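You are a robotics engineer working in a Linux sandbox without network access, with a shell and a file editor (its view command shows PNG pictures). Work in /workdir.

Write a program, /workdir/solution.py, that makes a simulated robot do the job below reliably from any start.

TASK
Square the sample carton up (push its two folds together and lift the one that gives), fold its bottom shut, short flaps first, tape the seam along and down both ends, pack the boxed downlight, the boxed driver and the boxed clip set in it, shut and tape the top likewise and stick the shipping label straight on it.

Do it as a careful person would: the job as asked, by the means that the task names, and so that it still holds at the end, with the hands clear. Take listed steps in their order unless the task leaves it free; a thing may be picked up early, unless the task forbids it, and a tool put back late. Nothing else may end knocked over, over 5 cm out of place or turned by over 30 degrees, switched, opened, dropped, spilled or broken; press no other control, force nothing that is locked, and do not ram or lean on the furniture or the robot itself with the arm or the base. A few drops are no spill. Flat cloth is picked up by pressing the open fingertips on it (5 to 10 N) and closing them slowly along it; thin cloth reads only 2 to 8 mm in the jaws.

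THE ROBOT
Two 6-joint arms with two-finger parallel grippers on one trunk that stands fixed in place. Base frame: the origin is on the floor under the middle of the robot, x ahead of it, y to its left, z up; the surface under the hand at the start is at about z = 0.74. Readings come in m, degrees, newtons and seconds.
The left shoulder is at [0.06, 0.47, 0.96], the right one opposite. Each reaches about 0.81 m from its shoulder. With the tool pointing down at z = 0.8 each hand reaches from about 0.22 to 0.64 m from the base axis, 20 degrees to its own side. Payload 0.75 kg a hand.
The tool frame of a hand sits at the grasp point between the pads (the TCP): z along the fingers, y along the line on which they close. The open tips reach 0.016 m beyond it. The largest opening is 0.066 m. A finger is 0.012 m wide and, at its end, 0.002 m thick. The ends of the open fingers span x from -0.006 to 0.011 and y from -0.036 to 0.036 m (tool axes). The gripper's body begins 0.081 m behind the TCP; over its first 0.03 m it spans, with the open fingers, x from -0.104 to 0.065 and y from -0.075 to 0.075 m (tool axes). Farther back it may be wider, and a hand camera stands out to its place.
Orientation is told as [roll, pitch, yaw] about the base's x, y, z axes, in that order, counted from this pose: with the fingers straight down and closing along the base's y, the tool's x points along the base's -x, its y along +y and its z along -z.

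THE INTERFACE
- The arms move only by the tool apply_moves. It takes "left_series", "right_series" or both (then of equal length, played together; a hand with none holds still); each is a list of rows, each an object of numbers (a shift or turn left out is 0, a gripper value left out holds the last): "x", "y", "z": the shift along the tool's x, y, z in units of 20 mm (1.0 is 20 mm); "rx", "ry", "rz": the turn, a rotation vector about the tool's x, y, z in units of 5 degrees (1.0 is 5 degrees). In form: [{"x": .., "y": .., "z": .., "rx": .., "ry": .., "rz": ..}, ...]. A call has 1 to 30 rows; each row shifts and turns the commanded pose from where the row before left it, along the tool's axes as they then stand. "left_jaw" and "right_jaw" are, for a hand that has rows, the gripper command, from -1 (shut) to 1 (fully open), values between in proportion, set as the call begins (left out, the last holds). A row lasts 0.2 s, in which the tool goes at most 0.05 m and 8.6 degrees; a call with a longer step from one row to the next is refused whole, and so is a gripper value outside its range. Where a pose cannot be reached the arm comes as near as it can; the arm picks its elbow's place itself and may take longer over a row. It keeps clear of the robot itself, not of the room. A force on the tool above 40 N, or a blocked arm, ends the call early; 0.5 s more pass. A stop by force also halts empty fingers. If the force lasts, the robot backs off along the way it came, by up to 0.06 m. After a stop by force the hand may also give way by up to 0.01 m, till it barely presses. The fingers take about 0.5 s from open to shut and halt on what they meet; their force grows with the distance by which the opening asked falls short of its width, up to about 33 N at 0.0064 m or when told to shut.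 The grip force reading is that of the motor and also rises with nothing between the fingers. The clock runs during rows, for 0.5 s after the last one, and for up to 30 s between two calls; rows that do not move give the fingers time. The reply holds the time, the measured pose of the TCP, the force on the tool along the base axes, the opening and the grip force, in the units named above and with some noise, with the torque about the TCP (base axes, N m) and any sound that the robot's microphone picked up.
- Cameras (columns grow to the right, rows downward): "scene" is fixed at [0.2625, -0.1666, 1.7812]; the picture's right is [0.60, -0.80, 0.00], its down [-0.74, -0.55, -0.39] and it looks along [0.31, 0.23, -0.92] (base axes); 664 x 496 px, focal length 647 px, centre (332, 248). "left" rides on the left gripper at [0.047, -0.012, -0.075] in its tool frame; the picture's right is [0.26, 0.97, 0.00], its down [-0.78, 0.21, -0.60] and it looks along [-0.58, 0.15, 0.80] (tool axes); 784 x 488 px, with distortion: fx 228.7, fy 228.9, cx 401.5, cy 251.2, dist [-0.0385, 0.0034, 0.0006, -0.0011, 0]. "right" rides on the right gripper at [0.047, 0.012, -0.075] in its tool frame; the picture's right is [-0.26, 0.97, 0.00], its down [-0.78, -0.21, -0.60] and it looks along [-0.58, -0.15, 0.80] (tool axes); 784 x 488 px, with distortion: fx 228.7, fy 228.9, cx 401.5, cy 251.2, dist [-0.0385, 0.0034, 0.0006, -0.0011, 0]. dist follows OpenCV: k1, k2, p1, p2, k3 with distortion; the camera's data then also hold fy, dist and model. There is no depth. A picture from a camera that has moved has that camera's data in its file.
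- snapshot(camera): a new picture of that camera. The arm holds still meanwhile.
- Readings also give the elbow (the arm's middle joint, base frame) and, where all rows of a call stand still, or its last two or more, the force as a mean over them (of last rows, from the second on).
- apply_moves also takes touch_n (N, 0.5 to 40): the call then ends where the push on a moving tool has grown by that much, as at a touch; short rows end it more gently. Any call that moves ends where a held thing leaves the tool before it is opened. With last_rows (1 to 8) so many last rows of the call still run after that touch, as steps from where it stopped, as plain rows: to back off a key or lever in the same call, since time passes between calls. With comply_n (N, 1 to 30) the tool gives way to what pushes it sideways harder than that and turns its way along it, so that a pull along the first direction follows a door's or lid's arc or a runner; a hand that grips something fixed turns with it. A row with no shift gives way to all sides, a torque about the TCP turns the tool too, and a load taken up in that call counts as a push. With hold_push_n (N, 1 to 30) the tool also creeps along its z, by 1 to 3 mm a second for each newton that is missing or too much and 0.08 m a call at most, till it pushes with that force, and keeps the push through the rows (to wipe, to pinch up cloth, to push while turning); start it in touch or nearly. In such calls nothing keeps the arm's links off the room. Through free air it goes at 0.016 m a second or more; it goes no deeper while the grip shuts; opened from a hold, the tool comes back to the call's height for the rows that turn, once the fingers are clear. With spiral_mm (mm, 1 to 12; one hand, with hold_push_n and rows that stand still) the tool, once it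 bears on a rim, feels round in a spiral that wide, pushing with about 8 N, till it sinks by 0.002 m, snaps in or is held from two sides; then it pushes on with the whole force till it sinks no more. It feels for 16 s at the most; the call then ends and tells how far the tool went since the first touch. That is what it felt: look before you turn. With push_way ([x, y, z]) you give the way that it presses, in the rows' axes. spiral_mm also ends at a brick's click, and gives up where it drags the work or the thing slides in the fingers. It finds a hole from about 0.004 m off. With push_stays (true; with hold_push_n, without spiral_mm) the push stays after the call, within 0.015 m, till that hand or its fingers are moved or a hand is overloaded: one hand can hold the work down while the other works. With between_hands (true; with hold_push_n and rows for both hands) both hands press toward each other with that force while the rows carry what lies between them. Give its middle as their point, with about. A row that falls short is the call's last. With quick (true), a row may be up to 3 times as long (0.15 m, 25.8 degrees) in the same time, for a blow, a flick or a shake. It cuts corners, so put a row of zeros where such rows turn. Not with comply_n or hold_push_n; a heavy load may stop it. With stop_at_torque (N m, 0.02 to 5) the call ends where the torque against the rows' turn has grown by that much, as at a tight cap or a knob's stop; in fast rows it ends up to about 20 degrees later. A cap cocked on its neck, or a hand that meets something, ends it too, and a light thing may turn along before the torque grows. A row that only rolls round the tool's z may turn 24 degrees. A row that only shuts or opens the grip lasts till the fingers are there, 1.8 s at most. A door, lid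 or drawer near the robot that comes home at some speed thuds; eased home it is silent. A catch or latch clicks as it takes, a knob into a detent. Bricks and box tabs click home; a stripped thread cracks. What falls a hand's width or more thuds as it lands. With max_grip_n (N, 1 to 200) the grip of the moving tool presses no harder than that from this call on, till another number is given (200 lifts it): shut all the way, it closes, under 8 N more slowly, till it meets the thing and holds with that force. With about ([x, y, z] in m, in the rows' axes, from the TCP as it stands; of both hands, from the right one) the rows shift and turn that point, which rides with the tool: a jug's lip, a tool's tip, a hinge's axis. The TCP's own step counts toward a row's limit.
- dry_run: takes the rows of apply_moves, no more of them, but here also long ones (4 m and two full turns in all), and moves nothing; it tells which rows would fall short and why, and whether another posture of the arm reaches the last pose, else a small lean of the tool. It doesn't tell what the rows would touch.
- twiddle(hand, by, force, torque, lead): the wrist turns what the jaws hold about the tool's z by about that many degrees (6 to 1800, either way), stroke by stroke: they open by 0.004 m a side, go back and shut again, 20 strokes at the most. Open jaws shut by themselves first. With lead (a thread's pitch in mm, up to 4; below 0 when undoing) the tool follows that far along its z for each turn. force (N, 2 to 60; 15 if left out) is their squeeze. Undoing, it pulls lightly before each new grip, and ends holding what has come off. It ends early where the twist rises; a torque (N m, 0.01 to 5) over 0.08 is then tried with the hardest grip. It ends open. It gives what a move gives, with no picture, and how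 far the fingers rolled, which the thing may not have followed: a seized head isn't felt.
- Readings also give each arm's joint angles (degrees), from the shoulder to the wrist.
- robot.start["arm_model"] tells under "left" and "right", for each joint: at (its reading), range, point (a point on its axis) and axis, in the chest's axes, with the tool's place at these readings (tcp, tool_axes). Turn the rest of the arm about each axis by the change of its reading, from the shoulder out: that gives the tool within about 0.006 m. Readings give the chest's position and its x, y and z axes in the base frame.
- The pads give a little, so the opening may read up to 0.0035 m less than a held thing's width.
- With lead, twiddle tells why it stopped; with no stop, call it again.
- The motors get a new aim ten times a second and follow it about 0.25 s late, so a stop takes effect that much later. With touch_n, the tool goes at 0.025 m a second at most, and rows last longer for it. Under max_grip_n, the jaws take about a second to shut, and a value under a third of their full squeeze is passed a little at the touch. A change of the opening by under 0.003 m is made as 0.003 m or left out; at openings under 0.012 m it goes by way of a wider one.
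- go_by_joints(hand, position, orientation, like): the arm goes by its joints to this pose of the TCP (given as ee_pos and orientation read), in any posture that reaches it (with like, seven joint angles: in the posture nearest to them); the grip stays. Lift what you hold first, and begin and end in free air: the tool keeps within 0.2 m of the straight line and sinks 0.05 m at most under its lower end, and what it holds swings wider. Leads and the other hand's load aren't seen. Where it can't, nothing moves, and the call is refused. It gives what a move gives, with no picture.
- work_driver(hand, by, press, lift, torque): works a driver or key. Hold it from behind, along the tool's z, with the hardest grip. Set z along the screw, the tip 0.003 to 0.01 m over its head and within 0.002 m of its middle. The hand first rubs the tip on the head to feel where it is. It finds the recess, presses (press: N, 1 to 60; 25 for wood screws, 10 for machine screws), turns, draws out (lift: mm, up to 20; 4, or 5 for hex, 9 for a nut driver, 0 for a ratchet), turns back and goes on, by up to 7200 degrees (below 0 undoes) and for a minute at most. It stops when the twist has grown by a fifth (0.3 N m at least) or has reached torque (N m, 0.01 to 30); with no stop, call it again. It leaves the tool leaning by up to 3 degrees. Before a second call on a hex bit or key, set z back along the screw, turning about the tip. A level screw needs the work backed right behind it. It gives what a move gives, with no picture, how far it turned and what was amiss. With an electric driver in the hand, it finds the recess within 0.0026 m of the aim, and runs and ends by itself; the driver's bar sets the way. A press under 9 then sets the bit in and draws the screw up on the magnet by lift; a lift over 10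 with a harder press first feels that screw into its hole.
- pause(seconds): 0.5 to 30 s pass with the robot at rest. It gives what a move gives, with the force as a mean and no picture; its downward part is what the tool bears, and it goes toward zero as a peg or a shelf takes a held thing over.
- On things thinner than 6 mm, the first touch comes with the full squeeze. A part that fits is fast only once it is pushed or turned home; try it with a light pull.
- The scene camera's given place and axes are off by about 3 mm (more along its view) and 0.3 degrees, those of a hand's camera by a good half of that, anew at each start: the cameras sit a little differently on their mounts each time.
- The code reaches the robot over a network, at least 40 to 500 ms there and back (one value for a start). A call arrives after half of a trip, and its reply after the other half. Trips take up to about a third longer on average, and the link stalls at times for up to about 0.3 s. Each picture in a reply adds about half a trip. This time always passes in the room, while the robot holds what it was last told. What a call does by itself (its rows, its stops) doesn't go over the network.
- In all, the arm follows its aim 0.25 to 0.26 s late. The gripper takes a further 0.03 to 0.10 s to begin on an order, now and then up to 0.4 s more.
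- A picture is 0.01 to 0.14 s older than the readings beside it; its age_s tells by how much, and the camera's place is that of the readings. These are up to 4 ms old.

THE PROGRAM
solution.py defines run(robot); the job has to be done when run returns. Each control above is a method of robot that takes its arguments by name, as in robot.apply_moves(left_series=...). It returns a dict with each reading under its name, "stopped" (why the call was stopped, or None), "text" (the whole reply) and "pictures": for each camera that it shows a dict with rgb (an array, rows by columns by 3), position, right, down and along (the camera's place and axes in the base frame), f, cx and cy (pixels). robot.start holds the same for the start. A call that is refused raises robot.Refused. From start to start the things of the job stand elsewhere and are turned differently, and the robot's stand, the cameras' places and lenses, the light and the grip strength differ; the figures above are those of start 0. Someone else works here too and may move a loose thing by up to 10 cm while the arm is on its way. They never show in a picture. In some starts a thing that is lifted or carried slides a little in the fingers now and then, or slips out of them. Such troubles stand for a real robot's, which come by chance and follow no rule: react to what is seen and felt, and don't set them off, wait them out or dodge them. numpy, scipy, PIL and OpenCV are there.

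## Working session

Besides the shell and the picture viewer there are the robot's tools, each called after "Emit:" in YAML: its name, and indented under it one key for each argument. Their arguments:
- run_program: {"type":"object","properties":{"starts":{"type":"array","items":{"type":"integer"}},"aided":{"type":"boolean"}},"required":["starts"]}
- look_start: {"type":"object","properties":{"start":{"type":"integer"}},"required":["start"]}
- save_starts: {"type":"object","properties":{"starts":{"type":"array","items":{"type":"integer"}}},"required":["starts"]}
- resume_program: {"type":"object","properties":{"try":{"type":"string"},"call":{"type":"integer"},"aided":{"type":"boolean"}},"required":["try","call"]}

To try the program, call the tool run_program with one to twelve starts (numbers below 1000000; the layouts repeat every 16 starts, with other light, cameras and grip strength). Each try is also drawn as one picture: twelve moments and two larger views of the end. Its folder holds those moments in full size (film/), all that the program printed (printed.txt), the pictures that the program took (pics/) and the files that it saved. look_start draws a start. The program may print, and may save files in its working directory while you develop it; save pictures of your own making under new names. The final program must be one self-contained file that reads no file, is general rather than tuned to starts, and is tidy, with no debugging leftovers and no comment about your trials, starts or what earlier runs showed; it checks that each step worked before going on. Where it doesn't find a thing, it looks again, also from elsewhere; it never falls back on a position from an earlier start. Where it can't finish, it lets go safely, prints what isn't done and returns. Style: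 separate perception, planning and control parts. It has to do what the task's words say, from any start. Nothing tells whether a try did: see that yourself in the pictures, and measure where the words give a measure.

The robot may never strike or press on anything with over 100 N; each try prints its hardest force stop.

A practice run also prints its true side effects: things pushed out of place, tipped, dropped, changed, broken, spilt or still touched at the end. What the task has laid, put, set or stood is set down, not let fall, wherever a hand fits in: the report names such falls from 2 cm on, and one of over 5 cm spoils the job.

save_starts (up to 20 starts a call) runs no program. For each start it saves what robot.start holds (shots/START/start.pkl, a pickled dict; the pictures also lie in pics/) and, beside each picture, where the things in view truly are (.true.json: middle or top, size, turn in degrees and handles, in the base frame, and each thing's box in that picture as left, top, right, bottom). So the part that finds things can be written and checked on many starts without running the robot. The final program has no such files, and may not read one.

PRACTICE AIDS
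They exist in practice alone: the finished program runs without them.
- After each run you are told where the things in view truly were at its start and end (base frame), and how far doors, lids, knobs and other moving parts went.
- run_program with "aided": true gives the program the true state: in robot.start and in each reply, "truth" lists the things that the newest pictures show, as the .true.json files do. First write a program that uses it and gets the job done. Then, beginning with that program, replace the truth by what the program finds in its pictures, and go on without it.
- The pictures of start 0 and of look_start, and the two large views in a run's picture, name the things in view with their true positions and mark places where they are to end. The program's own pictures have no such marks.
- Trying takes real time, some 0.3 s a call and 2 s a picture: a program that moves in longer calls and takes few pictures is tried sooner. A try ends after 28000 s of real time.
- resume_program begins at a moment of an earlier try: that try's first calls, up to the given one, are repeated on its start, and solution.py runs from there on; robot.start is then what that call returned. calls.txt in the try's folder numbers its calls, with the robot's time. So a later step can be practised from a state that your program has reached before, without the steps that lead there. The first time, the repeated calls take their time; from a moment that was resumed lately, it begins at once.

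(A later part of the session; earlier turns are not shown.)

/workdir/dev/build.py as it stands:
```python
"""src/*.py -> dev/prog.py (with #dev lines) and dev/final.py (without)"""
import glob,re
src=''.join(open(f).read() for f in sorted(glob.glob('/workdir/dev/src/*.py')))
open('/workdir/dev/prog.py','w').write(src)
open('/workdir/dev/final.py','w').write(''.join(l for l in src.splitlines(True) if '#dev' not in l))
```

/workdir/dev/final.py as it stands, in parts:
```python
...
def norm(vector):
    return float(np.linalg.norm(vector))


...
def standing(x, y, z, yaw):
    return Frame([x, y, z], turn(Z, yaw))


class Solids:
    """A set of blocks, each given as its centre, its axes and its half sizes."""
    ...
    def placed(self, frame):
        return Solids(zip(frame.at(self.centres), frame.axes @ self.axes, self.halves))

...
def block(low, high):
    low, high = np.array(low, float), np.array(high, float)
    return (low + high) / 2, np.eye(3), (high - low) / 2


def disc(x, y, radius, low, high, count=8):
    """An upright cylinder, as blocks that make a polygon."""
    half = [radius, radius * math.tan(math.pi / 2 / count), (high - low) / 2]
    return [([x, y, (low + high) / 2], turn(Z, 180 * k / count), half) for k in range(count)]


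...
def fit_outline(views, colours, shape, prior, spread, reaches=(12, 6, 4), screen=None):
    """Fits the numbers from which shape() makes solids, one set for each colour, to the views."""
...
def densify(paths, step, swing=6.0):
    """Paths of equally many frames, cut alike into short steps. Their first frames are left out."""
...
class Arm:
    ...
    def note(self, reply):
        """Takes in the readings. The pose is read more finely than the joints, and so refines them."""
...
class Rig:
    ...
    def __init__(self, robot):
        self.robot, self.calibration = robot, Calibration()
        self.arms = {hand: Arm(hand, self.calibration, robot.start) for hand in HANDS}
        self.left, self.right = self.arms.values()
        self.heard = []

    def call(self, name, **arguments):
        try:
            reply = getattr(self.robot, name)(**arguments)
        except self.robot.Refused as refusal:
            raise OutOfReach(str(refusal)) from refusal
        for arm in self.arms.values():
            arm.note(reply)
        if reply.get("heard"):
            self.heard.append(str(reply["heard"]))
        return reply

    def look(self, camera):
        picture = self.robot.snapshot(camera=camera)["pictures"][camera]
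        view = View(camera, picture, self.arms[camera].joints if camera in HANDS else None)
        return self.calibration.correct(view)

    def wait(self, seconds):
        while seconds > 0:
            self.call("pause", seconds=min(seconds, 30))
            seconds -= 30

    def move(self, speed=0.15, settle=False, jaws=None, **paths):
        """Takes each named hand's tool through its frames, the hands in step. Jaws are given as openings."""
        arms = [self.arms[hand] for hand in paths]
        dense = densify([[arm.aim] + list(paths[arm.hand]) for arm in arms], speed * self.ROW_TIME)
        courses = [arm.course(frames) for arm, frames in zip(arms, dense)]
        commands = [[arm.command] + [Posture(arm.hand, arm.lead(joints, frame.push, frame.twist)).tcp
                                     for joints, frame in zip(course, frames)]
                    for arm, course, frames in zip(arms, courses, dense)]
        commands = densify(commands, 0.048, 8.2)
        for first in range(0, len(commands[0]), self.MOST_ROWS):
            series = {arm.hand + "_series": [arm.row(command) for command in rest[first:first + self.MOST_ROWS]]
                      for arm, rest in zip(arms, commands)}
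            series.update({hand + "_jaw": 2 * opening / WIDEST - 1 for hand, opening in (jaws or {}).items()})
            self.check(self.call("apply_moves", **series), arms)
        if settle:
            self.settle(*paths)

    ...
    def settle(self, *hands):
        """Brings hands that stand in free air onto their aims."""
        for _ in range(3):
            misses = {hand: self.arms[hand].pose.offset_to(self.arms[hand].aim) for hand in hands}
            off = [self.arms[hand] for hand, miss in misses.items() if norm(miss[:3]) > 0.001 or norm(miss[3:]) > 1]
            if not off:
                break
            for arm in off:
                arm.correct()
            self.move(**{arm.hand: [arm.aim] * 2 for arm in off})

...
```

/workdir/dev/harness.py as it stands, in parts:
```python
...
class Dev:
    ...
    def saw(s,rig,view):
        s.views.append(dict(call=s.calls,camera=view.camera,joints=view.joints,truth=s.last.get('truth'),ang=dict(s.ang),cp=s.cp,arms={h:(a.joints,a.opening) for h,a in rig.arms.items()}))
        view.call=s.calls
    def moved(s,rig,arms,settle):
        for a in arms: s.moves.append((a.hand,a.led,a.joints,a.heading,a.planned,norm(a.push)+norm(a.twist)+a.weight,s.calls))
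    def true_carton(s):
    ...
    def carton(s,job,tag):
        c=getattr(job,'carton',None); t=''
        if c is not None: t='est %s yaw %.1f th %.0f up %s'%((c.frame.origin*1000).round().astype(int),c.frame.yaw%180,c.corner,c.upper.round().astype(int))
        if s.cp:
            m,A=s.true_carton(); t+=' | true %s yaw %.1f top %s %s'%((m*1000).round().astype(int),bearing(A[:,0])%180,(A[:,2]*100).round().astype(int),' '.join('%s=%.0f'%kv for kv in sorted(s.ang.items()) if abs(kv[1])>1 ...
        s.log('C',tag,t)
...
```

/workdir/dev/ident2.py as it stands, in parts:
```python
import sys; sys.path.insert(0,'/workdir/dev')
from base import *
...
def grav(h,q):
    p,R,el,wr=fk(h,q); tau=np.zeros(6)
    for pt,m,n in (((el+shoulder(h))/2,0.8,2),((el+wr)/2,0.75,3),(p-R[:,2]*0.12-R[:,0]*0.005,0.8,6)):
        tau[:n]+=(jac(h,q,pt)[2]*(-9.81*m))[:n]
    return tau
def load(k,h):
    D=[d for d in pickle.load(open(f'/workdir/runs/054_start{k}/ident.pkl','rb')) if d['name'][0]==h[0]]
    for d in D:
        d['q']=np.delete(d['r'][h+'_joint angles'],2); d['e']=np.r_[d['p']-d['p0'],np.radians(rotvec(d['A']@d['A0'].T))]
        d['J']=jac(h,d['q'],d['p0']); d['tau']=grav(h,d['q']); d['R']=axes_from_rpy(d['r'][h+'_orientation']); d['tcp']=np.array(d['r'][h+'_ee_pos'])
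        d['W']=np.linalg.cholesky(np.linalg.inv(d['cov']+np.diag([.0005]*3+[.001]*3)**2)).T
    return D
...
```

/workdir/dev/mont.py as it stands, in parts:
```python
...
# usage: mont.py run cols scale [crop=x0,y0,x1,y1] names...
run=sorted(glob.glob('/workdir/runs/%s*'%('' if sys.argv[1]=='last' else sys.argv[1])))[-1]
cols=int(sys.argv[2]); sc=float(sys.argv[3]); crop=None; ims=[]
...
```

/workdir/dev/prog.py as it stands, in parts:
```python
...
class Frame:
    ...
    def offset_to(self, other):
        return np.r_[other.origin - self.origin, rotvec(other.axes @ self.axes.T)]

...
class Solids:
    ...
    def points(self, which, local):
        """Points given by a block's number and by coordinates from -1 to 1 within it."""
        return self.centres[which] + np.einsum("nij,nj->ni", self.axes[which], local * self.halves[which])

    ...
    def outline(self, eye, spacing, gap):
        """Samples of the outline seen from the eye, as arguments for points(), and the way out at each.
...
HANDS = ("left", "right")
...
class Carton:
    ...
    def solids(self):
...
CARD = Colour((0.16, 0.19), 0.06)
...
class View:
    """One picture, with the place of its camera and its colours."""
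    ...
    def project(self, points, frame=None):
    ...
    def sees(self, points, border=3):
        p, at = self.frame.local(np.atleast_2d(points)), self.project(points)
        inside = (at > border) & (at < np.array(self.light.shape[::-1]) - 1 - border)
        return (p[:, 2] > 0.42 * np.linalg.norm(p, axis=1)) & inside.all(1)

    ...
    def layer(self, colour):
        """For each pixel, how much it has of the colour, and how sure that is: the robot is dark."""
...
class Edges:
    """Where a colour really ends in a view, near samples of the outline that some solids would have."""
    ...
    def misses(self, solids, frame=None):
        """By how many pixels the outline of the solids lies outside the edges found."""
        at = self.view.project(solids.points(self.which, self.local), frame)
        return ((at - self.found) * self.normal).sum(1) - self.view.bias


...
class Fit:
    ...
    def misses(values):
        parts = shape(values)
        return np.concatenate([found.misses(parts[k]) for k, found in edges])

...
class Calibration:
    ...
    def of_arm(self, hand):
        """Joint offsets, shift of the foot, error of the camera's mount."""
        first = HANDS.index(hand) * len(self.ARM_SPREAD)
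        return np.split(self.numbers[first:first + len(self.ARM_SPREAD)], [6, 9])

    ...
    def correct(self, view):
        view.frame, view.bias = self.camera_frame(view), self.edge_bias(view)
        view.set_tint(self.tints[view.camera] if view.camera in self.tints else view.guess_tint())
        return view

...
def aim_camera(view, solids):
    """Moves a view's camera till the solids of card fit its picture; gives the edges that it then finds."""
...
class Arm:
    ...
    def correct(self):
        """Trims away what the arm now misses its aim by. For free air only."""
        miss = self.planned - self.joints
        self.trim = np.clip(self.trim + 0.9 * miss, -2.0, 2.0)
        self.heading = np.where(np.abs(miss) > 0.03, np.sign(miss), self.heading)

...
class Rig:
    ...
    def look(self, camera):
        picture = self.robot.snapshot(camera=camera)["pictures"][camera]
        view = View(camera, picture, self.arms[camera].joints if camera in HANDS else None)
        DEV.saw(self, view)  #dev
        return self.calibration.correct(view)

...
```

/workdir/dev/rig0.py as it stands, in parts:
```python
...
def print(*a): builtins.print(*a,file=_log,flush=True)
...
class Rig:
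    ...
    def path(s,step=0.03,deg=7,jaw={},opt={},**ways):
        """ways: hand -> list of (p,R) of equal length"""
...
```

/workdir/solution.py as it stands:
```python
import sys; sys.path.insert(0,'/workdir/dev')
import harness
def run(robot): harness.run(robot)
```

```bash
cd /workdir; cat > dev/off.py <<'E'
"""offline helpers: load the views of a run"""
import sys; sys.path.insert(0,'/workdir/dev')
from prog import *
import prog,pickle,glob,json,time,cmodel,os
from PIL import Image
np.set_printoptions(suppress=True,linewidth=220,precision=1)
def rundir(r): return sorted(glob.glob('/workdir/runs/%s*'%r))[-1] if not r.startswith('/') else r
class Run:
    def __init__(s,r):
        s.dir=rundir(r); d=pickle.load(open(s.dir+'/dev.pkl','rb')); s.job,s.meta,s.moves=d['job'],d['views'],d['moves']; s.cal=s.job.rig.calibration
        s.files=[f for f in sorted(glob.glob(s.dir+'/pics/*.png')) if not os.path.basename(f).startswith('000')][-len(s.meta):]
    def view(s,i,correct=True):
        m=s.meta[i]; f=s.files[i]; pic=json.load(open(f[:-4]+'.json')); pic['rgb']=np.array(Image.open(f)); assert m['camera'] in f
        v=View(m['camera'],pic,m['joints']); v.meta=m; v.call=m['call']; v.age=pic.get('age_s')
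        return s.cal.correct(v) if correct else v
    def at(s,call): return s.view([m['call'] for m in s.meta].index(call))
    def truth(s,upto=None):
        out={}
        for m in s.meta[:upto]: out.update({t['name']:t for t in m['truth'] or []})
        return out
def draw(view,*solids,scale=1,im=None):
    im=cv2.resize(view.rgb.astype('u1'),None,fx=scale,fy=scale,interpolation=cv2.INTER_CUBIC) if im is None else im
    for S,c in zip(solids,[(0,0,255),(0,255,0),(255,0,255),(0,255,255),(255,255,0),(255,0,0)]*3):
        which,local,_=S.outline(view.frame.origin,3/view.focal[0],1.5/view.focal[0]); P=S.points(which,local)
        if len(P):
            for u in view.project(P[view.sees(P)]): cv2.circle(im,(int((u[0]+.5)*scale),int((u[1]+.5)*scale)),1 if scale>1 else 0,c,-1)
    return im
def crop(view,im,point,w,h,scale=1):
    u=(view.project(point)[0]*scale).astype(int); im=np.pad(im,((h,h),(w,w),(0,0))); u=np.clip(u,0,np.array(im.shape[1::-1])-2*np.array([w,h]))+[w,h]
    return im[u[1]-h//2:u[1]+h//2,u[0]-w//2:u[0]+w//2]
def sheet(ims,cols,name='m'):
    h=max(i.shape[0] for i in ims); w=max(i.shape[1] for i in ims); ims=[np.pad(i,((0,h-i.shape[0]),(0,w-i.shape[1]),(0,0))) for i in ims]
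    ims+=[ims[0]*0]*(-len(ims)%cols)
    Image.fromarray(np.vstack([np.hstack(ims[i:i+cols]) for i in range(0,len(ims),cols)])).save('/workdir/pics/%s.png'%name)
E
cat runs/055_start11/pics/003*.json | head -c 600; ls runs/055_start11/pics | head -12 | tr '\n' ' '; cat > /tmp/t.py <<'E'
from off import *
R=Run('055_start11'); S=R.job.carton.solids()
for i in range(len(R.meta)):
    v=R.view(i); E=Edges(v,v.layer(CARD),S,4); m=E.misses(S); f=v.frame; aim_camera(v,S)
    print(v.camera[0],v.age,len(m),'%.2f'%np.median(np.abs(m)),f.offset_to(v.frame)*[1e3,1e3,1e3,10,10,10],end=' | ' if i%2 else '\n')
print()
for h in HANDS: a,b,c=R.cal.of_arm(h); print(h,a,b*1000,c[:3]*1000,c[3:])
M=[m for r in ('055_start0','055_start4','055_start11','055_start14') for m in Run(r).moves]
from ident2 import grav
for j in range(6):
    e=np.array([m[2][j]-m[1][j] for m in M]); A=np.array([[1,m[3][j],grav(m[0],m[2])[j]] for m in M]); 
    x=np.linalg.lstsq(A,e,rcond=None)[0]; x2=np.linalg.lstsq(A[:,:2],e,rcond=None)[0]; x3=np.linalg.lstsq(A[:,1:],e,rcond=None)[0]
    print(j,'const,head,grav',np.round(x,3).tolist(),'%.2f'%np.std(e-A@x),np.round(x2,2).tolist(),'%.2f'%np.std(e-A[:,:2]@x2),np.round(x3,3).tolist(),'%.2f'%np.std(e-A[:,1:]@x3),'tau %.1f..%.1f'%(A[:,2].min(),A[:,2].max()))
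E
cd dev; python3 /tmp/t.py 2>&1 || PYTHONPATH=/workdir/dev python3 /tmp/t.py
```

```text
000_left.json 000_left.png 000_right.json 000_right.png 000_scene.json 000_scene.png 004_scene.json 004_scene.png 006_left.json 006_left.png 009_left.json 009_left.png Traceback (most recent call last):
  File "/tmp/t.py", line 1, in <module>
    from off import *
ModuleNotFoundError: No module named 'off'cat: 'runs/055_start11/pics/003*.json': No such file or directory
Traceback (most recent call last):
  File "/tmp/t.py", line 1, in <module>
    from off import *
  File "/workdir/dev/off.py", line 3, in <module>
    from prog import *
  File "/workdir/dev/prog.py", line 10, in <module>
    import cv2
ModuleNotFoundError: No module named 'cv2'
```

```bash
cd /workdir; echo $PYTHONPATH; cat > /workdir/py <<'E'
#!/bin/bash
# python with dev on the path; script from stdin or args
PYTHONPATH=/workdir/dev:$PYTHONPATH exec python3 "$@"
E
chmod +x py; ./py /tmp/t.py
```

```text
s 0.129 146 0.15 [-2.7 -3.7  0.3  1.8 -1.3  0.4]
l 0.123 96 0.55 [ 0.2  1.3  2.3  0.3  0.5 -3.2] | l 0.13 100 0.23 [ 1.6 -1.9  2.3  2.9 -0.7 -2.9]
l 0.116 107 0.88 [ 0.6 -4.1  1.4  3.1  2.  -6.2] | l 0.133 90 0.26 [-0.4 -2.4  0.6  2.9 -0.8  0.7]
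l 0.132 118 0.21 [-1.5 -0.5 -0.4  0.7 -3.1 -0.2] | l 0.132 115 0.19 [-0.5  0.6 -0.3 -0.7 -0.6  0.7]
l 0.131 92 0.14 [ 3.1 -0.2 -0.2  0.6  3.6 -0.6] | l 0.137 80 1.02 [ 2.4  2.   0.1 -0.3  5.2 -1.3]
l 0.128 89 0.77 [ 4.2  1.1  1.6  2.6  1.1 -2.4] | r 0.134 90 0.24 [-0.4  0.2  0.3 -0.8 -0.4  1. ]
r 0.118 97 0.24 [-0.2  0.5  0.3  0.5 -0.9  0.6] | r 0.117 103 0.19 [-0.8  1.5  0.8 -1.6 -0.7 -0.5]
r 0.124 109 0.30 [ 0.1  1.7  0.9 -2.3  0.2 -2.5] | r 0.113 102 0.23 [-0.3  0.5 -0.5 -0.3 -1.6  0.2]
r 0.123 106 0.19 [-2.1 -0.5 -0.8  1.3 -2.8 -0.7] | r 0.109 82 0.42 [-1.  -1.3 -0.3  0.6 -1.3 -2.3]
r 0.125 100 0.43 [ 1.2  0.5  0.3 -1.   1.7  2.2] | r 0.113 75 0.14 [ 1.6 -0.4 -2.5  1.9  2.2  0.2]

left [-0.6  0.1 -0.1  0.1 -0.3  4.2] [-0.   0.6  0.5] [-4.8 -0.5  2.1] [-0.3  0.1  0. ]
right [ 0.  -0.1  0.3 -0.5 -2.3 -1.6] [-0.4  0.   1.2] [-0.7  0.1  6.4] [ 0.3  0.3 -0. ]
0 const,head,grav [-0.302, -0.047, 0.0] 0.50 [-0.3, -0.05] 0.50 [-0.082, 0.0] 0.50 tau 0.0..0.0
1 const,head,grav [-0.286, -0.45, 0.078] 0.39 [0.04, -0.39] 0.41 [-0.417, 0.019] 0.40 tau 1.3..7.7
2 const,head,grav [0.193, -0.599, 0.066] 0.36 [0.42, -0.59] 0.36 [-0.603, 0.122] 0.36 tau 2.8..3.8
3 const,head,grav [0.38, -0.003, 0.414] 0.75 [0.3, -0.06] 0.76 [-0.162, -0.848] 0.77 tau -0.5..0.2
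4 const,head,grav [0.04, -0.281, -0.214] 0.30 [0.03, -0.28] 0.30 [-0.266, -0.156] 0.30 tau -0.3..0.4
5 const,head,grav [-0.342, -0.306, 2.469] 0.57 [-0.33, -0.33] 0.57 [-0.273, -3.425] 0.58 tau -0.0..0.0
```

```bash
cd /workdir; python3 - <<'E'
p='/workdir/dev/src/50_control.py'; s=open(p).read()
s=s.replace('''        self.heard = []

    def call''','''        self.heard, self.at_rest = [], True

    def call''')
s=s.replace('''    def look(self, camera):
        picture''','''    def look(self, camera):
        if not self.at_rest:
            self.wait(0.9)
        picture''')
s=s.replace('''        for arm in self.arms.values():
            arm.note(reply)
''','''        for arm in self.arms.values():
            arm.note(reply)
        self.at_rest = name == "pause"
''')
s=s.replace('''        commands = densify(commands, 0.048, 8.2)
''','''        commands = [rest + rest[-1:] * (3 if settle else 1) for rest in densify(commands, 0.048, 8.2)]
''')
s=s.replace('''            self.move(**{arm.hand: [arm.aim] * 2 for arm in off})''','''            self.move(**{arm.hand: [arm.aim] * 3 for arm in off})''')
s=s.replace('''        DEV.saw(self, view)  #dev
''','''        DEV.saw(self, view)  #dev
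''')
open(p,'w').write(s)
p='/workdir/dev/harness.py'; s=open(p).read()
s=s.replace('''        view.call=s.calls
''','''        view.call=s.calls
        if view.camera in HANDS: a=rig.arms[view.camera]; s.moves.append((a.hand,a.led,a.joints,a.heading,a.planned,norm(a.push)+norm(a.twist)+a.weight,-s.calls))
''')
open(p,'w').write(s)
E
python3 dev/build.py
```

```text
(no output)
```

Emit:
run_program:
  starts: [11,1,2,5,8,10,12,15]
  aided: true

```text
start 11: the program ran to its end; ended at 101 s after 61 calls; force stops 0; side effects: none; picture: runs/056_start11/film.png
truly, at the start (base frame, m): sample carton middle [0.378, 0.009, 0.742], turned -102.0 degrees; boxed downlight middle [0.495, 0.324, 0.761], turned -60.0 degrees; sample carton inside top [0.334, 0.018, 0.828], turned -102.0 degrees; boxed driver middle [0.305, 0.422, 0.756], turned 6.0 degrees; boxed clip set middle [0.321, 0.292, 0.755], turned -37.0 degrees; shipping label middle [0.66, -0.255, 0.815], turned -91.0 degrees; sample carton back wall middle [0.343, -0.158, 0.752], turned to 178.0 degrees (shut 90.0, open 0.0); sample carton back bottom flap middle [0.251, -0.138, 0.752], turned to 0.0 degrees (shut 90.0, open 0.0); sample carton left wall middle [0.385, 0.043, 0.749], turned to 2.0 degrees (shut 90.0, open 0.0); sample carton back top flap middle [0.434, -0.177, 0.752], turned to 0.0 degrees (shut 90.0, open 0.0); sample carton front bottom flap middle [0.286, 0.028, 0.742], turned to 0.0 degrees (shut 90.0, open 0.0); sample carton left bottom flap middle [0.297, 0.062, 0.749], turned to 0.0 degrees (shut 90.0, open 0.0); sample carton front top flap middle [0.469, -0.011, 0.742], turned to 0.0 degrees (shut 90.0, open 0.0); sample carton left top flap middle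 [0.473, 0.024, 0.749], turned to 0.0 degrees (shut 90.0, open 0.0); leaflet middle [0.727, 0.136, 0.873], turned -86.0 degrees; red tape gun middle [0.428, -0.428, 0.769], turned -16.0 degrees
truly, at the end (base frame, m): sample carton middle [0.378, 0.009, 0.742], turned -102.0 degrees; boxed downlight middle [0.495, 0.324, 0.761], turned -60.0 degrees; sample carton inside top [0.334, 0.018, 0.828], turned -102.0 degrees; boxed driver middle [0.305, 0.422, 0.756], turned 6.0 degrees; boxed clip set middle [0.321, 0.292, 0.755], turned -37.0 degrees; shipping label middle [0.66, -0.255, 0.815], turned -91.0 degrees; red tape gun middle [0.428, -0.428, 0.769], turned -16.0 degrees
truly, parts that move: sample carton back wall turns from 90 (shut) to 0 (open) degrees: 178 at the start, 178 to 178 on the way, 178 at the end; sample carton back bottom flap turns from 90 (shut) to 0 (open) degrees: 0 at the start, 0 to 0 on the way, 0 at the end; sample carton left wall turns from 90 (shut) to 0 (open) degrees: 2 at the start, 2 to 2 on the way, 2 at the end; sample carton back top flap turns from 90 (shut) to 0 (open) degrees: 0 at the start, 0 to 0 on the way, 0 at the end; sample carton front bottom flap turns from 90 (shut) to 0 (open) degrees: 0 at the start, 0 to 0 on the way, 0 at the end; sample carton left bottom flap turns from 90 (shut) to 0 (open) degrees: 0 at the start, 0 to 0 on the way, 0 at the end; sample carton front top flap turns from 90 (shut) to 0 (open) degrees: 0 at the start, 0 to 0 on the way, 0 at the end; sample carton left top flap turns from 90 (shut) to 0 (open) degrees: 0 at the start, 0 to 0 on the way, 0 at the end

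start 1: the program ran to its end; ended at 101 s after 61 calls; force stops 0; side effects: none; picture: runs/056_start1/film.png
truly, at the start (base frame, m): sample carton middle [0.471, 0.014, 0.742], turned -125.0 degrees; boxed downlight middle [0.456, 0.383, 0.761], turned -96.0 degrees; sample carton inside top [0.434, 0.04, 0.828], turned -125.0 degrees; boxed driver middle [0.34, 0.224, 0.756], turned 52.0 degrees; boxed clip set middle [0.237, 0.282, 0.755], turned -101.0 degrees; shipping label middle [0.686, -0.228, 0.815], turned -74.0 degrees; sample carton back bottom flap middle [0.296, -0.071, 0.752], turned to 0.0 degrees (shut 90.0, open 0.0); sample carton right bottom flap middle [0.279, -0.102, 0.745], turned to -0.0 degrees (shut 90.0, open 0.0); sample carton left bottom flap middle [0.417, 0.094, 0.749], turned to 0.0 degrees (shut 90.0, open 0.0); sample carton back wall middle [0.373, -0.125, 0.752], turned to 178.0 degrees (shut 90.0, open 0.0); sample carton front bottom flap middle [0.394, 0.068, 0.742], turned to 0.0 degrees (shut 90.0, open 0.0); sample carton back top flap middle [0.45, -0.179, 0.752], turned to 0.0 degrees (shut 90.0, open 0.0); sample carton left wall middle [0.491, 0.043, 0.749], turned to 2.0 degrees (shut 90.0, open 0.0); sample carton front top flap middle [0.547, -0.04, 0.742], turned to 0.0 degrees (shut 90.0, open 0.0); sample carton left top flap middle [0.564, -0.009, 0.749], turned to 0.0 degrees (shut 90.0, open 0.0)
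truly, at the end (base frame, m): sample carton middle [0.471, 0.014, 0.742], turned -125.0 degrees; boxed downlight middle [0.456, 0.383, 0.761], turned -96.0 degrees; sample carton inside top [0.434, 0.04, 0.828], turned -125.0 degrees; boxed driver middle [0.34, 0.224, 0.756], turned 52.0 degrees; boxed clip set middle [0.237, 0.282, 0.755], turned -101.0 degrees; shipping label middle [0.686, -0.228, 0.815], turned -74.0 degrees; red tape gun middle [0.451, -0.434, 0.769], turned -6.0 degrees
truly, parts that move: sample carton back bottom flap turns from 90 (shut) to 0 (open) degrees: 0 at the start, 0 to 0 on the way, 0 at the end; sample carton right bottom flap turns from 90 (shut) to 0 (open) degrees: -0 at the start, -0 to -0 on the way, -0 at the end; sample carton left bottom flap turns from 90 (shut) to 0 (open) degrees: 0 at the start, 0 to 0 on the way, 0 at the end; sample carton back wall turns from 90 (shut) to 0 (open) degrees: 178 at the start, 178 to 178 on the way, 178 at the end; sample carton front bottom flap turns from 90 (shut) to 0 (open) degrees: 0 at the start, 0 to 0 on the way, 0 at the end; sample carton back top flap turns from 90 (shut) to 0 (open) degrees: 0 at the start, 0 to 0 on the way, 0 at the end; sample carton left wall turns from 90 (shut) to 0 (open) degrees: 2 at the start, 2 to 2 on the way, 2 at the end; sample carton front top flap turns from 90 (shut) to 0 (open) degrees: 0 at the start, 0 to 0 on the way, 0 at the end

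start 2: the program ran to its end; ended at 102 s after 61 calls; force stops 0; side effects: none; picture: runs/056_start2/film.png
truly, at the start (base frame, m): sample carton middle [0.375, -0.019, 0.742], turned -90.0 degrees; boxed downlight middle [0.459, 0.278, 0.761], turned -105.0 degrees; sample carton inside top [0.33, -0.019, 0.828], turned -90.0 degrees; boxed driver middle [0.582, -0.021, 0.756], turned 45.0 degrees; boxed clip set middle [0.221, 0.209, 0.755], turned -92.0 degrees; shipping label middle [0.61, -0.304, 0.815], turned -90.0 degrees; sample carton left wall middle [0.375, 0.016, 0.749], turned to 2.0 degrees (shut 90.0, open 0.0); sample carton left top flap middle [0.465, 0.016, 0.749], turned to 0.0 degrees (shut 90.0, open 0.0); sample carton left bottom flap middle [0.285, 0.016, 0.749], turned to 0.0 degrees (shut 90.0, open 0.0); sample carton front top flap middle [0.469, -0.019, 0.742], turned to 0.0 degrees (shut 90.0, open 0.0); sample carton front bottom flap middle [0.281, -0.019, 0.742], turned to 0.0 degrees (shut 90.0, open 0.0); sample carton back bottom flap middle [0.281, -0.189, 0.752], turned to 0.0 degrees (shut 90.0, open 0.0); sample carton back wall middle [0.375, -0.189, 0.752], turned to 178.0 degrees (shut 90.0, open 0.0); sample carton back top flap middle [0.469, -0.189, 0.752], turned to 0.0 degrees (shut 90.0, open 0.0); leaflet middle [0.764, 0.056, 0.873], turned -90.0 degrees; red tape gun middle [0.399, -0.457, 0.769], turned 5.0 degrees
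truly, at the end (base frame, m): sample carton middle [0.375, -0.019, 0.742], turned -90.0 degrees; boxed downlight middle [0.459, 0.278, 0.761], turned -105.0 degrees; sample carton inside top [0.33, -0.019, 0.828], turned -90.0 degrees; boxed driver middle [0.582, -0.021, 0.756], turned 45.0 degrees; boxed clip set middle [0.221, 0.209, 0.755], turned -92.0 degrees; shipping label middle [0.61, -0.304, 0.815], turned -90.0 degrees; red tape gun middle [0.399, -0.457, 0.769], turned 5.0 degrees
truly, parts that move: sample carton left wall turns from 90 (shut) to 0 (open) degrees: 2 at the start, 2 to 2 on the way, 2 at the end; sample carton left top flap turns from 90 (shut) to 0 (open) degrees: 0 at the start, 0 to 0 on the way, 0 at the end; sample carton left bottom flap turns from 90 (shut) to 0 (open) degrees: 0 at the start, 0 to 0 on the way, 0 at the end; sample carton front top flap turns from 90 (shut) to 0 (open) degrees: 0 at the start, 0 to 0 on the way, 0 at the end; sample carton front bottom flap turns from 90 (shut) to 0 (open) degrees: 0 at the start, 0 to 0 on the way, 0 at the end; sample carton back bottom flap turns from 90 (shut) to 0 (open) degrees: 0 at the start, 0 to 0 on the way, 0 at the end; sample carton back wall turns from 90 (shut) to 0 (open) degrees: 178 at the start, 178 to 178 on the way, 178 at the end; sample carton back top flap turns from 90 (shut) to 0 (open) degrees: 0 at the start, 0 to 0 on the way, 0 at the end

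start 5: the program ran to its end; ended at 119 s after 61 calls; force stops 0; side effects: none; picture: runs/056_start5/film.png
truly, at the start (base frame, m): sample carton middle [0.375, 0.131, 0.742], turned -90.0 degrees; boxed downlight middle [0.588, 0.186, 0.761], turned -106.0 degrees; sample carton inside top [0.33, 0.131, 0.828], turned -90.0 degrees; boxed driver middle [0.493, 0.364, 0.756], turned 97.0 degrees; boxed clip set middle [0.281, 0.358, 0.755], turned -4.0 degrees; shipping label middle [0.61, -0.154, 0.815], turned -90.0 degrees; sample carton back wall middle [0.375, -0.039, 0.752], turned to 178.0 degrees (shut 90.0, open 0.0); sample carton back bottom flap middle [0.281, -0.039, 0.752], turned to 0.0 degrees (shut 90.0, open 0.0); sample carton back top flap middle [0.469, -0.039, 0.752], turned to 0.0 degrees (shut 90.0, open 0.0); sample carton front bottom flap middle [0.281, 0.131, 0.742], turned to 0.0 degrees (shut 90.0, open 0.0); sample carton left wall middle [0.375, 0.166, 0.749], turned to 2.0 degrees (shut 90.0, open 0.0); sample carton left bottom flap middle [0.285, 0.166, 0.749], turned to 0.0 degrees (shut 90.0, open 0.0); sample carton front top flap middle [0.469, 0.131, 0.742], turned to 0.0 degrees (shut 90.0, open 0.0); sample carton left top flap middle [0.465, 0.166, 0.749], turned to 0.0 degrees (shut 90.0, open 0.0); red tape gun middle [0.399, -0.307, 0.769], turned 5.0 degrees; label feeder middle [0.636, -0.154, 0.777], turned -90.0 degrees
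truly, at the end (base frame, m): sample carton middle [0.375, 0.131, 0.742], turned -90.0 degrees; boxed downlight middle [0.588, 0.186, 0.761], turned -106.0 degrees; sample carton inside top [0.33, 0.131, 0.828], turned -90.0 degrees; boxed driver middle [0.493, 0.364, 0.756], turned 97.0 degrees; boxed clip set middle [0.281, 0.358, 0.755], turned -4.0 degrees; shipping label middle [0.61, -0.154, 0.815], turned -90.0 degrees; red tape gun middle [0.399, -0.307, 0.769], turned 5.0 degrees
truly, parts that move: sample carton back wall turns from 90 (shut) to 0 (open) degrees: 178 at the start, 178 to 178 on the way, 178 at the end; sample carton back bottom flap turns from 90 (shut) to 0 (open) degrees: 0 at the start, 0 to 0 on the way, 0 at the end; sample carton back top flap turns from 90 (shut) to 0 (open) degrees: 0 at the start, 0 to 0 on the way, 0 at the end; sample carton front bottom flap turns from 90 (shut) to 0 (open) degrees: 0 at the start, 0 to 0 on the way, 0 at the end; sample carton left wall turns from 90 (shut) to 0 (open) degrees: 2 at the start, 2 to 2 on the way, 2 at the end; sample carton left bottom flap turns from 90 (shut) to 0 (open) degrees: 0 at the start, 0 to 0 on the way, 0 at the end; sample carton front top flap turns from 90 (shut) to 0 (open) degrees: 0 at the start, 0 to 0 on the way, 0 at the end; sample carton left top flap turns from 90 (shut) to 0 (open) degrees: 0 at the start, 0 to 0 on the way, 0 at the end

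start 8: the program ran to its end; ended at 103 s after 61 calls; force stops 0; side effects: none; picture: runs/056_start8/film.png
truly, at the start (base frame, m): sample carton middle [0.391, -0.049, 0.742], turned -79.0 degrees; boxed downlight middle [0.553, 0.284, 0.761], turned 2.0 degrees; sample carton inside top [0.347, -0.058, 0.828], turned -79.0 degrees; boxed driver middle [0.575, 0.043, 0.756], turned -52.0 degrees; boxed clip set middle [0.278, 0.346, 0.755], turned -19.0 degrees; shipping label middle [0.628, -0.265, 0.815], turned -97.0 degrees; sample carton back wall middle [0.423, -0.216, 0.752], turned to 178.0 degrees (shut 90.0, open 0.0); sample carton back bottom flap middle [0.33, -0.234, 0.752], turned to 0.0 degrees (shut 90.0, open 0.0); sample carton back top flap middle [0.515, -0.199, 0.752], turned to 0.0 degrees (shut 90.0, open 0.0); sample carton front bottom flap middle [0.299, -0.067, 0.742], turned to 0.0 degrees (shut 90.0, open 0.0); sample carton left wall middle [0.385, -0.015, 0.749], turned to 2.0 degrees (shut 90.0, open 0.0); sample carton left bottom flap middle [0.296, -0.032, 0.749], turned to 0.0 degrees (shut 90.0, open 0.0); sample carton front top flap middle [0.483, -0.032, 0.742], turned to 0.0 degrees (shut 90.0, open 0.0); sample carton left top flap middle [0.473, 0.002, 0.749], turned to 0.0 degrees (shut 90.0, open 0.0); label feeder middle [0.653, -0.268, 0.777], turned -97.0 degrees; red tape gun middle [0.489, -0.484, 0.769], turned -8.0 degrees
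truly, at the end (base frame, m): sample carton middle [0.391, -0.049, 0.742], turned -79.0 degrees; boxed downlight middle [0.553, 0.284, 0.761], turned 2.0 degrees; sample carton inside top [0.347, -0.058, 0.828], turned -79.0 degrees; boxed driver middle [0.575, 0.043, 0.756], turned -52.0 degrees; boxed clip set middle [0.278, 0.346, 0.755], turned -19.0 degrees; shipping label middle [0.628, -0.265, 0.815], turned -97.0 degrees; red tape gun middle [0.489, -0.484, 0.769], turned -8.0 degrees; sample carton right bottom flap middle [0.341, -0.268, 0.745], turned to -0.0 degrees (shut 90.0, open 0.0)
truly, parts that move: sample carton back wall turns from 90 (shut) to 0 (open) degrees: 178 at the start, 178 to 178 on the way, 178 at the end; sample carton back bottom flap turns from 90 (shut) to 0 (open) degrees: 0 at the start, 0 to 0 on the way, 0 at the end; sample carton back top flap turns from 90 (shut) to 0 (open) degrees: 0 at the start, 0 to 0 on the way, 0 at the end; sample carton front bottom flap turns from 90 (shut) to 0 (open) degrees: 0 at the start, 0 to 0 on the way, 0 at the end; sample carton left wall turns from 90 (shut) to 0 (open) degrees: 2 at the start, 2 to 2 on the way, 2 at the end; sample carton left bottom flap turns from 90 (shut) to 0 (open) degrees: 0 at the start, 0 to 0 on the way, 0 at the end; sample carton front top flap turns from 90 (shut) to 0 (open) degrees: 0 at the start, 0 to 0 on the way, 0 at the end; sample carton left top flap turns from 90 (shut) to 0 (open) degrees: 0 at the start, 0 to 0 on the way, 0 at the end

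start 10: the program ran to its end; ended at 105 s after 61 calls; force stops 0; side effects: none; picture: runs/056_start10/film.png
truly, at the start (base frame, m): sample carton middle [0.474, -0.017, 0.742], turned -97.0 degrees; boxed downlight middle [0.457, 0.318, 0.761], turned -152.0 degrees; sample carton inside top [0.43, -0.012, 0.828], turned -97.0 degrees; boxed driver middle [0.287, 0.178, 0.756], turned -74.0 degrees; boxed clip set middle [0.296, 0.343, 0.755], turned 62.0 degrees; shipping label middle [0.635, -0.247, 0.815], turned -100.0 degrees; sample carton back bottom flap middle [0.361, -0.175, 0.752], turned to 0.0 degrees (shut 90.0, open 0.0); sample carton back wall middle [0.454, -0.186, 0.752], turned to 178.0 degrees (shut 90.0, open 0.0); sample carton front bottom flap middle [0.381, -0.006, 0.742], turned to 0.0 degrees (shut 90.0, open 0.0); sample carton left bottom flap middle [0.389, 0.028, 0.749], turned to 0.0 degrees (shut 90.0, open 0.0); sample carton left wall middle [0.478, 0.018, 0.749], turned to 2.0 degrees (shut 90.0, open 0.0); sample carton back top flap middle [0.547, -0.197, 0.752], turned to 0.0 degrees (shut 90.0, open 0.0); sample carton front top flap middle [0.567, -0.028, 0.742], turned to 0.0 degrees (shut 90.0, open 0.0); sample carton left top flap middle [0.567, 0.007, 0.749], turned to 0.0 degrees (shut 90.0, open 0.0); label feeder middle [0.661, -0.252, 0.777], turned -100.0 degrees
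truly, at the end (base frame, m): sample carton middle [0.474, -0.017, 0.742], turned -97.0 degrees; boxed downlight middle [0.457, 0.318, 0.761], turned -152.0 degrees; sample carton inside top [0.43, -0.012, 0.828], turned -97.0 degrees; boxed driver middle [0.287, 0.178, 0.756], turned -74.0 degrees; boxed clip set middle [0.296, 0.343, 0.755], turned 62.0 degrees; shipping label middle [0.635, -0.247, 0.815], turned -100.0 degrees; red tape gun middle [0.516, -0.476, 0.769], turned 30.0 degrees
truly, parts that move: sample carton back bottom flap turns from 90 (shut) to 0 (open) degrees: 0 at the start, 0 to 0 on the way, 0 at the end; sample carton back wall turns from 90 (shut) to 0 (open) degrees: 178 at the start, 178 to 178 on the way, 178 at the end; sample carton front bottom flap turns from 90 (shut) to 0 (open) degrees: 0 at the start, 0 to 0 on the way, 0 at the end; sample carton left bottom flap turns from 90 (shut) to 0 (open) degrees: 0 at the start, 0 to 0 on the way, 0 at the end; sample carton left wall turns from 90 (shut) to 0 (open) degrees: 2 at the start, 2 to 2 on the way, 2 at the end; sample carton back top flap turns from 90 (shut) to 0 (open) degrees: 0 at the start, 0 to 0 on the way, 0 at the end; sample carton front top flap turns from 90 (shut) to 0 (open) degrees: 0 at the start, 0 to 0 on the way, 0 at the end; sample carton left top flap turns from 90 (shut) to 0 (open) degrees: 0 at the start, 0 to 0 on the way, 0 at the end

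start 12: the program ran to its end; ended at 101 s after 61 calls; force stops 0; side effects: none; picture: runs/056_start12/film.png
truly, at the start (base frame, m): sample carton middle [0.427, -0.102, 0.742], turned -88.0 degrees; boxed downlight middle [0.651, 0.137, 0.761], turned 67.0 degrees; sample carton inside top [0.382, -0.104, 0.828], turned -88.0 degrees; boxed driver middle [0.413, 0.124, 0.756], turned 97.0 degrees; boxed clip set middle [0.547, 0.334, 0.755], turned 90.0 degrees; shipping label middle [0.713, -0.28, 0.815], turned -70.0 degrees; sample carton left bottom flap middle [0.336, -0.07, 0.749], turned to 0.0 degrees (shut 90.0, open 0.0); sample carton front bottom flap middle [0.333, -0.106, 0.742], turned to 0.0 degrees (shut 90.0, open 0.0); sample carton left wall middle [0.425, -0.067, 0.749], turned to 2.0 degrees (shut 90.0, open 0.0); sample carton back bottom flap middle [0.339, -0.275, 0.752], turned to 0.0 degrees (shut 90.0, open 0.0); sample carton back wall middle [0.433, -0.272, 0.752], turned to 178.0 degrees (shut 90.0, open 0.0); sample carton left top flap middle [0.515, -0.064, 0.749], turned to 0.0 degrees (shut 90.0, open 0.0); sample carton front top flap middle [0.521, -0.099, 0.742], turned to 0.0 degrees (shut 90.0, open 0.0); sample carton back top flap middle [0.527, -0.269, 0.752], turned to 0.0 degrees (shut 90.0, open 0.0)
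truly, at the end (base frame, m): sample carton middle [0.427, -0.102, 0.742], turned -88.0 degrees; boxed downlight middle [0.651, 0.137, 0.761], turned 67.0 degrees; sample carton inside top [0.382, -0.104, 0.828], turned -88.0 degrees; boxed driver middle [0.413, 0.124, 0.756], turned 97.0 degrees; boxed clip set middle [0.547, 0.334, 0.755], turned 90.0 degrees; shipping label middle [0.713, -0.28, 0.815], turned -70.0 degrees; sample carton right bottom flap middle [0.344, -0.31, 0.745], turned to -0.0 degrees (shut 90.0, open 0.0); sample carton back bottom flap middle [0.339, -0.275, 0.752], turned to 0.0 degrees (shut 90.0, open 0.0); red tape gun middle [0.54, -0.461, 0.769], turned -9.0 degrees
truly, parts that move: sample carton left bottom flap turns from 90 (shut) to 0 (open) degrees: 0 at the start, 0 to 0 on the way, 0 at the end; sample carton front bottom flap turns from 90 (shut) to 0 (open) degrees: 0 at the start, 0 to 0 on the way, 0 at the end; sample carton left wall turns from 90 (shut) to 0 (open) degrees: 2 at the start, 2 to 2 on the way, 2 at the end; sample carton back bottom flap turns from 90 (shut) to 0 (open) degrees: 0 at the start, 0 to 0 on the way, 0 at the end; sample carton back wall turns from 90 (shut) to 0 (open) degrees: 178 at the start, 178 to 178 on the way, 178 at the end; sample carton left top flap turns from 90 (shut) to 0 (open) degrees: 0 at the start, 0 to 0 on the way, 0 at the end; sample carton front top flap turns from 90 (shut) to 0 (open) degrees: 0 at the start, 0 to 0 on the way, 0 at the end; sample carton back top flap turns from 90 (shut) to 0 (open) degrees: 0 at the start, 0 to 0 on the way, 0 at the end

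start 15: the program ran to its end; ended at 102 s after 61 calls; force stops 0; side effects: none; picture: runs/056_start15/film.png
truly, at the start (base frame, m): sample carton middle [0.441, 0.066, 0.742], turned -95.0 degrees; boxed downlight middle [0.574, 0.36, 0.761], turned 77.0 degrees; sample carton inside top [0.396, 0.07, 0.828], turned -95.0 degrees; boxed driver middle [0.454, 0.29, 0.756], turned -92.0 degrees; boxed clip set middle [0.341, 0.255, 0.755], turned 166.0 degrees; shipping label middle [0.705, -0.274, 0.815], turned -112.0 degrees; sample carton back bottom flap middle [0.332, -0.095, 0.752], turned to 0.0 degrees (shut 90.0, open 0.0); sample carton back wall middle [0.426, -0.103, 0.752], turned to 178.0 degrees (shut 90.0, open 0.0); sample carton front bottom flap middle [0.347, 0.075, 0.742], turned to 0.0 degrees (shut 90.0, open 0.0); sample carton left bottom flap middle [0.354, 0.109, 0.749], turned to 0.0 degrees (shut 90.0, open 0.0); sample carton back top flap middle [0.519, -0.111, 0.752], turned to 0.0 degrees (shut 90.0, open 0.0); sample carton left wall middle [0.444, 0.101, 0.749], turned to 2.0 degrees (shut 90.0, open 0.0); sample carton front top flap middle [0.534, 0.058, 0.742], turned to 0.0 degrees (shut 90.0, open 0.0); sample carton left top flap middle [0.534, 0.093, 0.749], turned to 0.0 degrees (shut 90.0, open 0.0); red tape gun middle [0.443, -0.366, 0.769], turned 8.0 degrees
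truly, at the end (base frame, m): sample carton middle [0.441, 0.066, 0.742], turned -95.0 degrees; boxed downlight middle [0.574, 0.36, 0.761], turned 77.0 degrees; sample carton inside top [0.396, 0.07, 0.828], turned -95.0 degrees; boxed driver middle [0.454, 0.29, 0.756], turned -92.0 degrees; boxed clip set middle [0.341, 0.255, 0.755], turned 166.0 degrees; shipping label middle [0.705, -0.274, 0.815], turned -112.0 degrees; red tape gun middle [0.443, -0.366, 0.769], turned 8.0 degrees
truly, parts that move: sample carton back bottom flap turns from 90 (shut) to 0 (open) degrees: 0 at the start, 0 to 0 on the way, 0 at the end; sample carton back wall turns from 90 (shut) to 0 (open) degrees: 178 at the start, 178 to 178 on the way, 178 at the end; sample carton front bottom flap turns from 90 (shut) to 0 (open) degrees: 0 at the start, 0 to 0 on the way, 0 at the end; sample carton left bottom flap turns from 90 (shut) to 0 (open) degrees: 0 at the start, 0 to 0 on the way, 0 at the end; sample carton back top flap turns from 90 (shut) to 0 (open) degrees: 0 at the start, 0 to 0 on the way, 0 at the end; sample carton left wall turns from 90 (shut) to 0 (open) degrees: 2 at the start, 2 to 2 on the way, 2 at the end; sample carton front top flap turns from 90 (shut) to 0 (open) degrees: 0 at the start, 0 to 0 on the way, 0 at the end; sample carton left top flap turns from 90 (shut) to 0 (open) degrees: 0 at the start, 0 to 0 on the way, 0 at the end
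```

```bash
cd /workdir; for d in runs/056*; do echo $d; grep -v MARK $d/log.txt | cut -c1-200 | sed 's/1\. //g'; done; sed -i "s/055_start11/056_start11/; s/for r in (.*) for m in Run(r).moves\]/for r in glob.glob('\/workdir\/runs\/056*') for m in Run(r).moves if m[6]<0]/; s/^for i in range(len(R.meta))/for i in range(0)/" /tmp/t.py; ./py /tmp/t.py
```

```text
runs/056_start1
60/96 cal [424.6 -56.2  54.4] [1.] [ 1.1  0.7 -0.7 -4.8  0.3 -1.4] [-1.7  0.  -0.   2.   1.4 -0.7]
60/96 C flat est [425 -56 746] yaw 54.4 th 2 up [0 0 0 0] | true [422 -56 747] yaw 54.8 top [ 82 -58   0] th=2
61/101 END real 61 s
runs/056_start10
60/100 cal [ 464.9 -105.4   83.4] [1.] [- -0.4 -0.1  4.3  0.2 -2.3] [ 0.5  0.4  0.  -2.2 -0.7 -2.2]
60/100 C flat est [ 465 -105  746] yaw 83.4 th 2 up [0 0 0 0] | true [ 464 -102  747] yaw 83.2 top [ 99 -12   0] th=2
61/105 END real 63 s
runs/056_start11
60/96 cal [366.  -72.6  78.3] [1.] [-0.5  0.1 -0.1  0.  -0.1  4.3] [-0.1  0.3  0.1 -0.6 -2.1 -1.9]
60/96 C flat est [366 -73 746] yaw 78.3 th 2 up [0 0 0 0] | true [360 -74 747] yaw 78.0 top [ 98 -21   0] th=2
61/101 END real 64 s
runs/056_start12
60/96 cal [ 432.  -190.2   92.1] [     0.9             ] [-  0.  -0.4  3.6  0.1  1.9] [ 1.4 -0.  -0.3 -4.4 -0.6 -5.6]
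60/96 C flat est [ 432 -190  746] yaw 92.1 th 2 up [0 0 0 0] | true [ 430 -187  747] yaw 91.9 top [100   3   0] th=2
61/101 END real 66 s
runs/056_start15
60/98 cal [438.5 -18.7  84.7] [     0.9             ] [-0.2  0.2 -0.4  0.6 -1.8 -6.1] [-0.  -0.6  0.1  0.  -1.2  1.6]
60/98 C flat est [439 -19 746] yaw 84.7 th 2 up [0 0 0 0] | true [433 -18 747] yaw 84.9 top [100  -9   0] th=2
61/102 END real 63 s
runs/056_start2
60/97 cal [ 379.2 -101.1   90.1] [1.] [-0.8  0.5 -0.4  0.6 -0.  -1.1] [ 0.2 -0.4 -0.1  0.5 -1.2  2.6]
60/97 C flat est [ 379 -101  746] yaw 90.1 th 2 up [0 0 0 0] | true [ 375 -104  747] yaw 90.0 top [100   0   0] th=2
61/102 END real 64 s
runs/056_start5
60/114 cal [377.8  45.3  90. ] [1.] [-0.1  0.4 -0.1 -1.1 -0.1  0.1] [ 0.6 -0.  -0.1 -2.5 -0.1  0.3]
60/114 C flat est [378  45 746] yaw 90.0 th 2 up [0 0 0 0] | true [375  46 747] yaw 90.0 top [100   0   0] th=2
61/118 END real 71 s
runs/056_start8
60/98 cal [ 405.1 -133.   100.6] [1.] [-0.3 -0.4 -0.   1.7  0.2 -1.1] [ 0.8 -0.8  0.6 -1.2  0.1 -1.7]
60/98 C flat est [ 405 -133  746] yaw 100.6 th 2 up [0 0 0 0] | true [ 407 -133  747] yaw 100.7 top [98 19  0] th=2
61/102 END real 65 s

left [-0.5  0.1 -0.1  0.  -0.1  4.3] [ 0.8 -1.3  0.9] [-3.5  0.8  3.4] [-0.1 -0.1 -0. ]
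right [-0.1  0.3  0.1 -0.6 -2.1 -1.9] [-0.7  2.2  2. ] [ 1.1 -0.7  3.7] [0.2 0.1 0. ]
0 const,head,grav [-0.196, -0.086, 0.0] 0.27 [-0.2, -0.09] 0.27 [-0.132, 0.0] 0.28 tau 0.0..0.0
1 const,head,grav [-0.172, -0.347, 0.046] 0.32 [0.04, -0.31] 0.33 [-0.325, 0.012] 0.33 tau 1.3..7.7
2 const,head,grav [0.82, -0.356, -0.139] 0.31 [0.34, -0.37] 0.31 [-0.374, 0.097] 0.31 tau 2.8..3.8
3 const,head,grav [-0.125, -0.042, -1.348] 0.50 [0.2, 0.16] 0.52 [0.019, -0.92] 0.50 tau -0.5..0.2
4 const,head,grav [0.097, -0.111, -0.47] 0.25 [0.07, -0.1] 0.27 [-0.088, -0.354] 0.25 tau -0.3..0.4
5 const,head,grav [-0.266, -0.16, -0.16] 0.47 [-0.27, -0.16] 0.47 [-0.13, -4.604] 0.48 tau -0.0..0.0
```

```bash
cd /workdir; cat > /tmp/t.py <<'E'
from off import *
# fit the gun's dimensions on calibrated views
def shape(v):
    F=standing(v[0],v[1],0.769,v[2])
    hx0,hx1,hy,hw,hz,hubr,hubz,rr,rz=v[3:]
    red=Solids([block([hx0,hy-hw,-hz],[hx1,hy+hw,hz])]+disc(.040,.0085,hubr,rz-0.001,hubz)).placed(F)
    return [red,Solids(disc(.040,.0085,rr,-rz,rz)).placed(F)]
ims=[]
for r in ('056_start11','056_start12','056_start2','056_start15','056_start5'):
    R=Run(r); t=R.truth()['red tape gun']; V=[R.view(i) for i in range(len(R.meta))]; c=np.array(t['centre'])
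    V=sorted([v for v in V if v.sees(c)[0]],key=lambda v:norm(v.frame.origin-c))[:9]
    F=fit_outline(V,[RED,TAPE],shape,[c[0],c[1],t['yaw'],-.1535,-.028,-.017,.01,.015,.036,.026,.054,.024],[.01,.01,3]+[.004]*9)
    print(r,c*1000,t['yaw'],F.numbers*([1000,1000,1]+[1000]*9),F.matched,F.expected)
    for v in V[:3]: ims.append(crop(v,draw(v,*shape(F.numbers),scale=2),c,400,300,2))
sheet(ims[:12],4)
E
./py /tmp/t.py
```

```text
056_start11 [ 428. -428.  769.] -16.0 [ 432.3 -424.3  -15.9 -147.8  -20.7  -18.1    9.8   15.    35.8   23.2   52.8   25.4] 377 506
056_start12 [ 540. -461.  769.] -9.0 [ 539.1 -461.5   -9.3 -148.   -20.1  -18.     9.9   15.    36.2   23.1   52.4   26.8] 493 589
056_start2 [ 399. -457.  769.] 5.0 [ 399.7 -451.9    5.2 -148.9  -20.7  -18.5   10.5   14.3   36.1   24.5   53.3   25.8] 367 485
056_start15 [ 443. -366.  769.] 8.0 [ 443.6 -365.2    7.8 -148.7  -20.4  -18.1   10.5   14.4   36.4   23.7   53.    25.8] 411 527
056_start5 [ 399. -307.  769.] 5.0 [ 397.6 -305.6    5.  -148.4  -20.3  -18.1   10.2   14.6   36.1   23.9   52.9   24.9] 416 534
```

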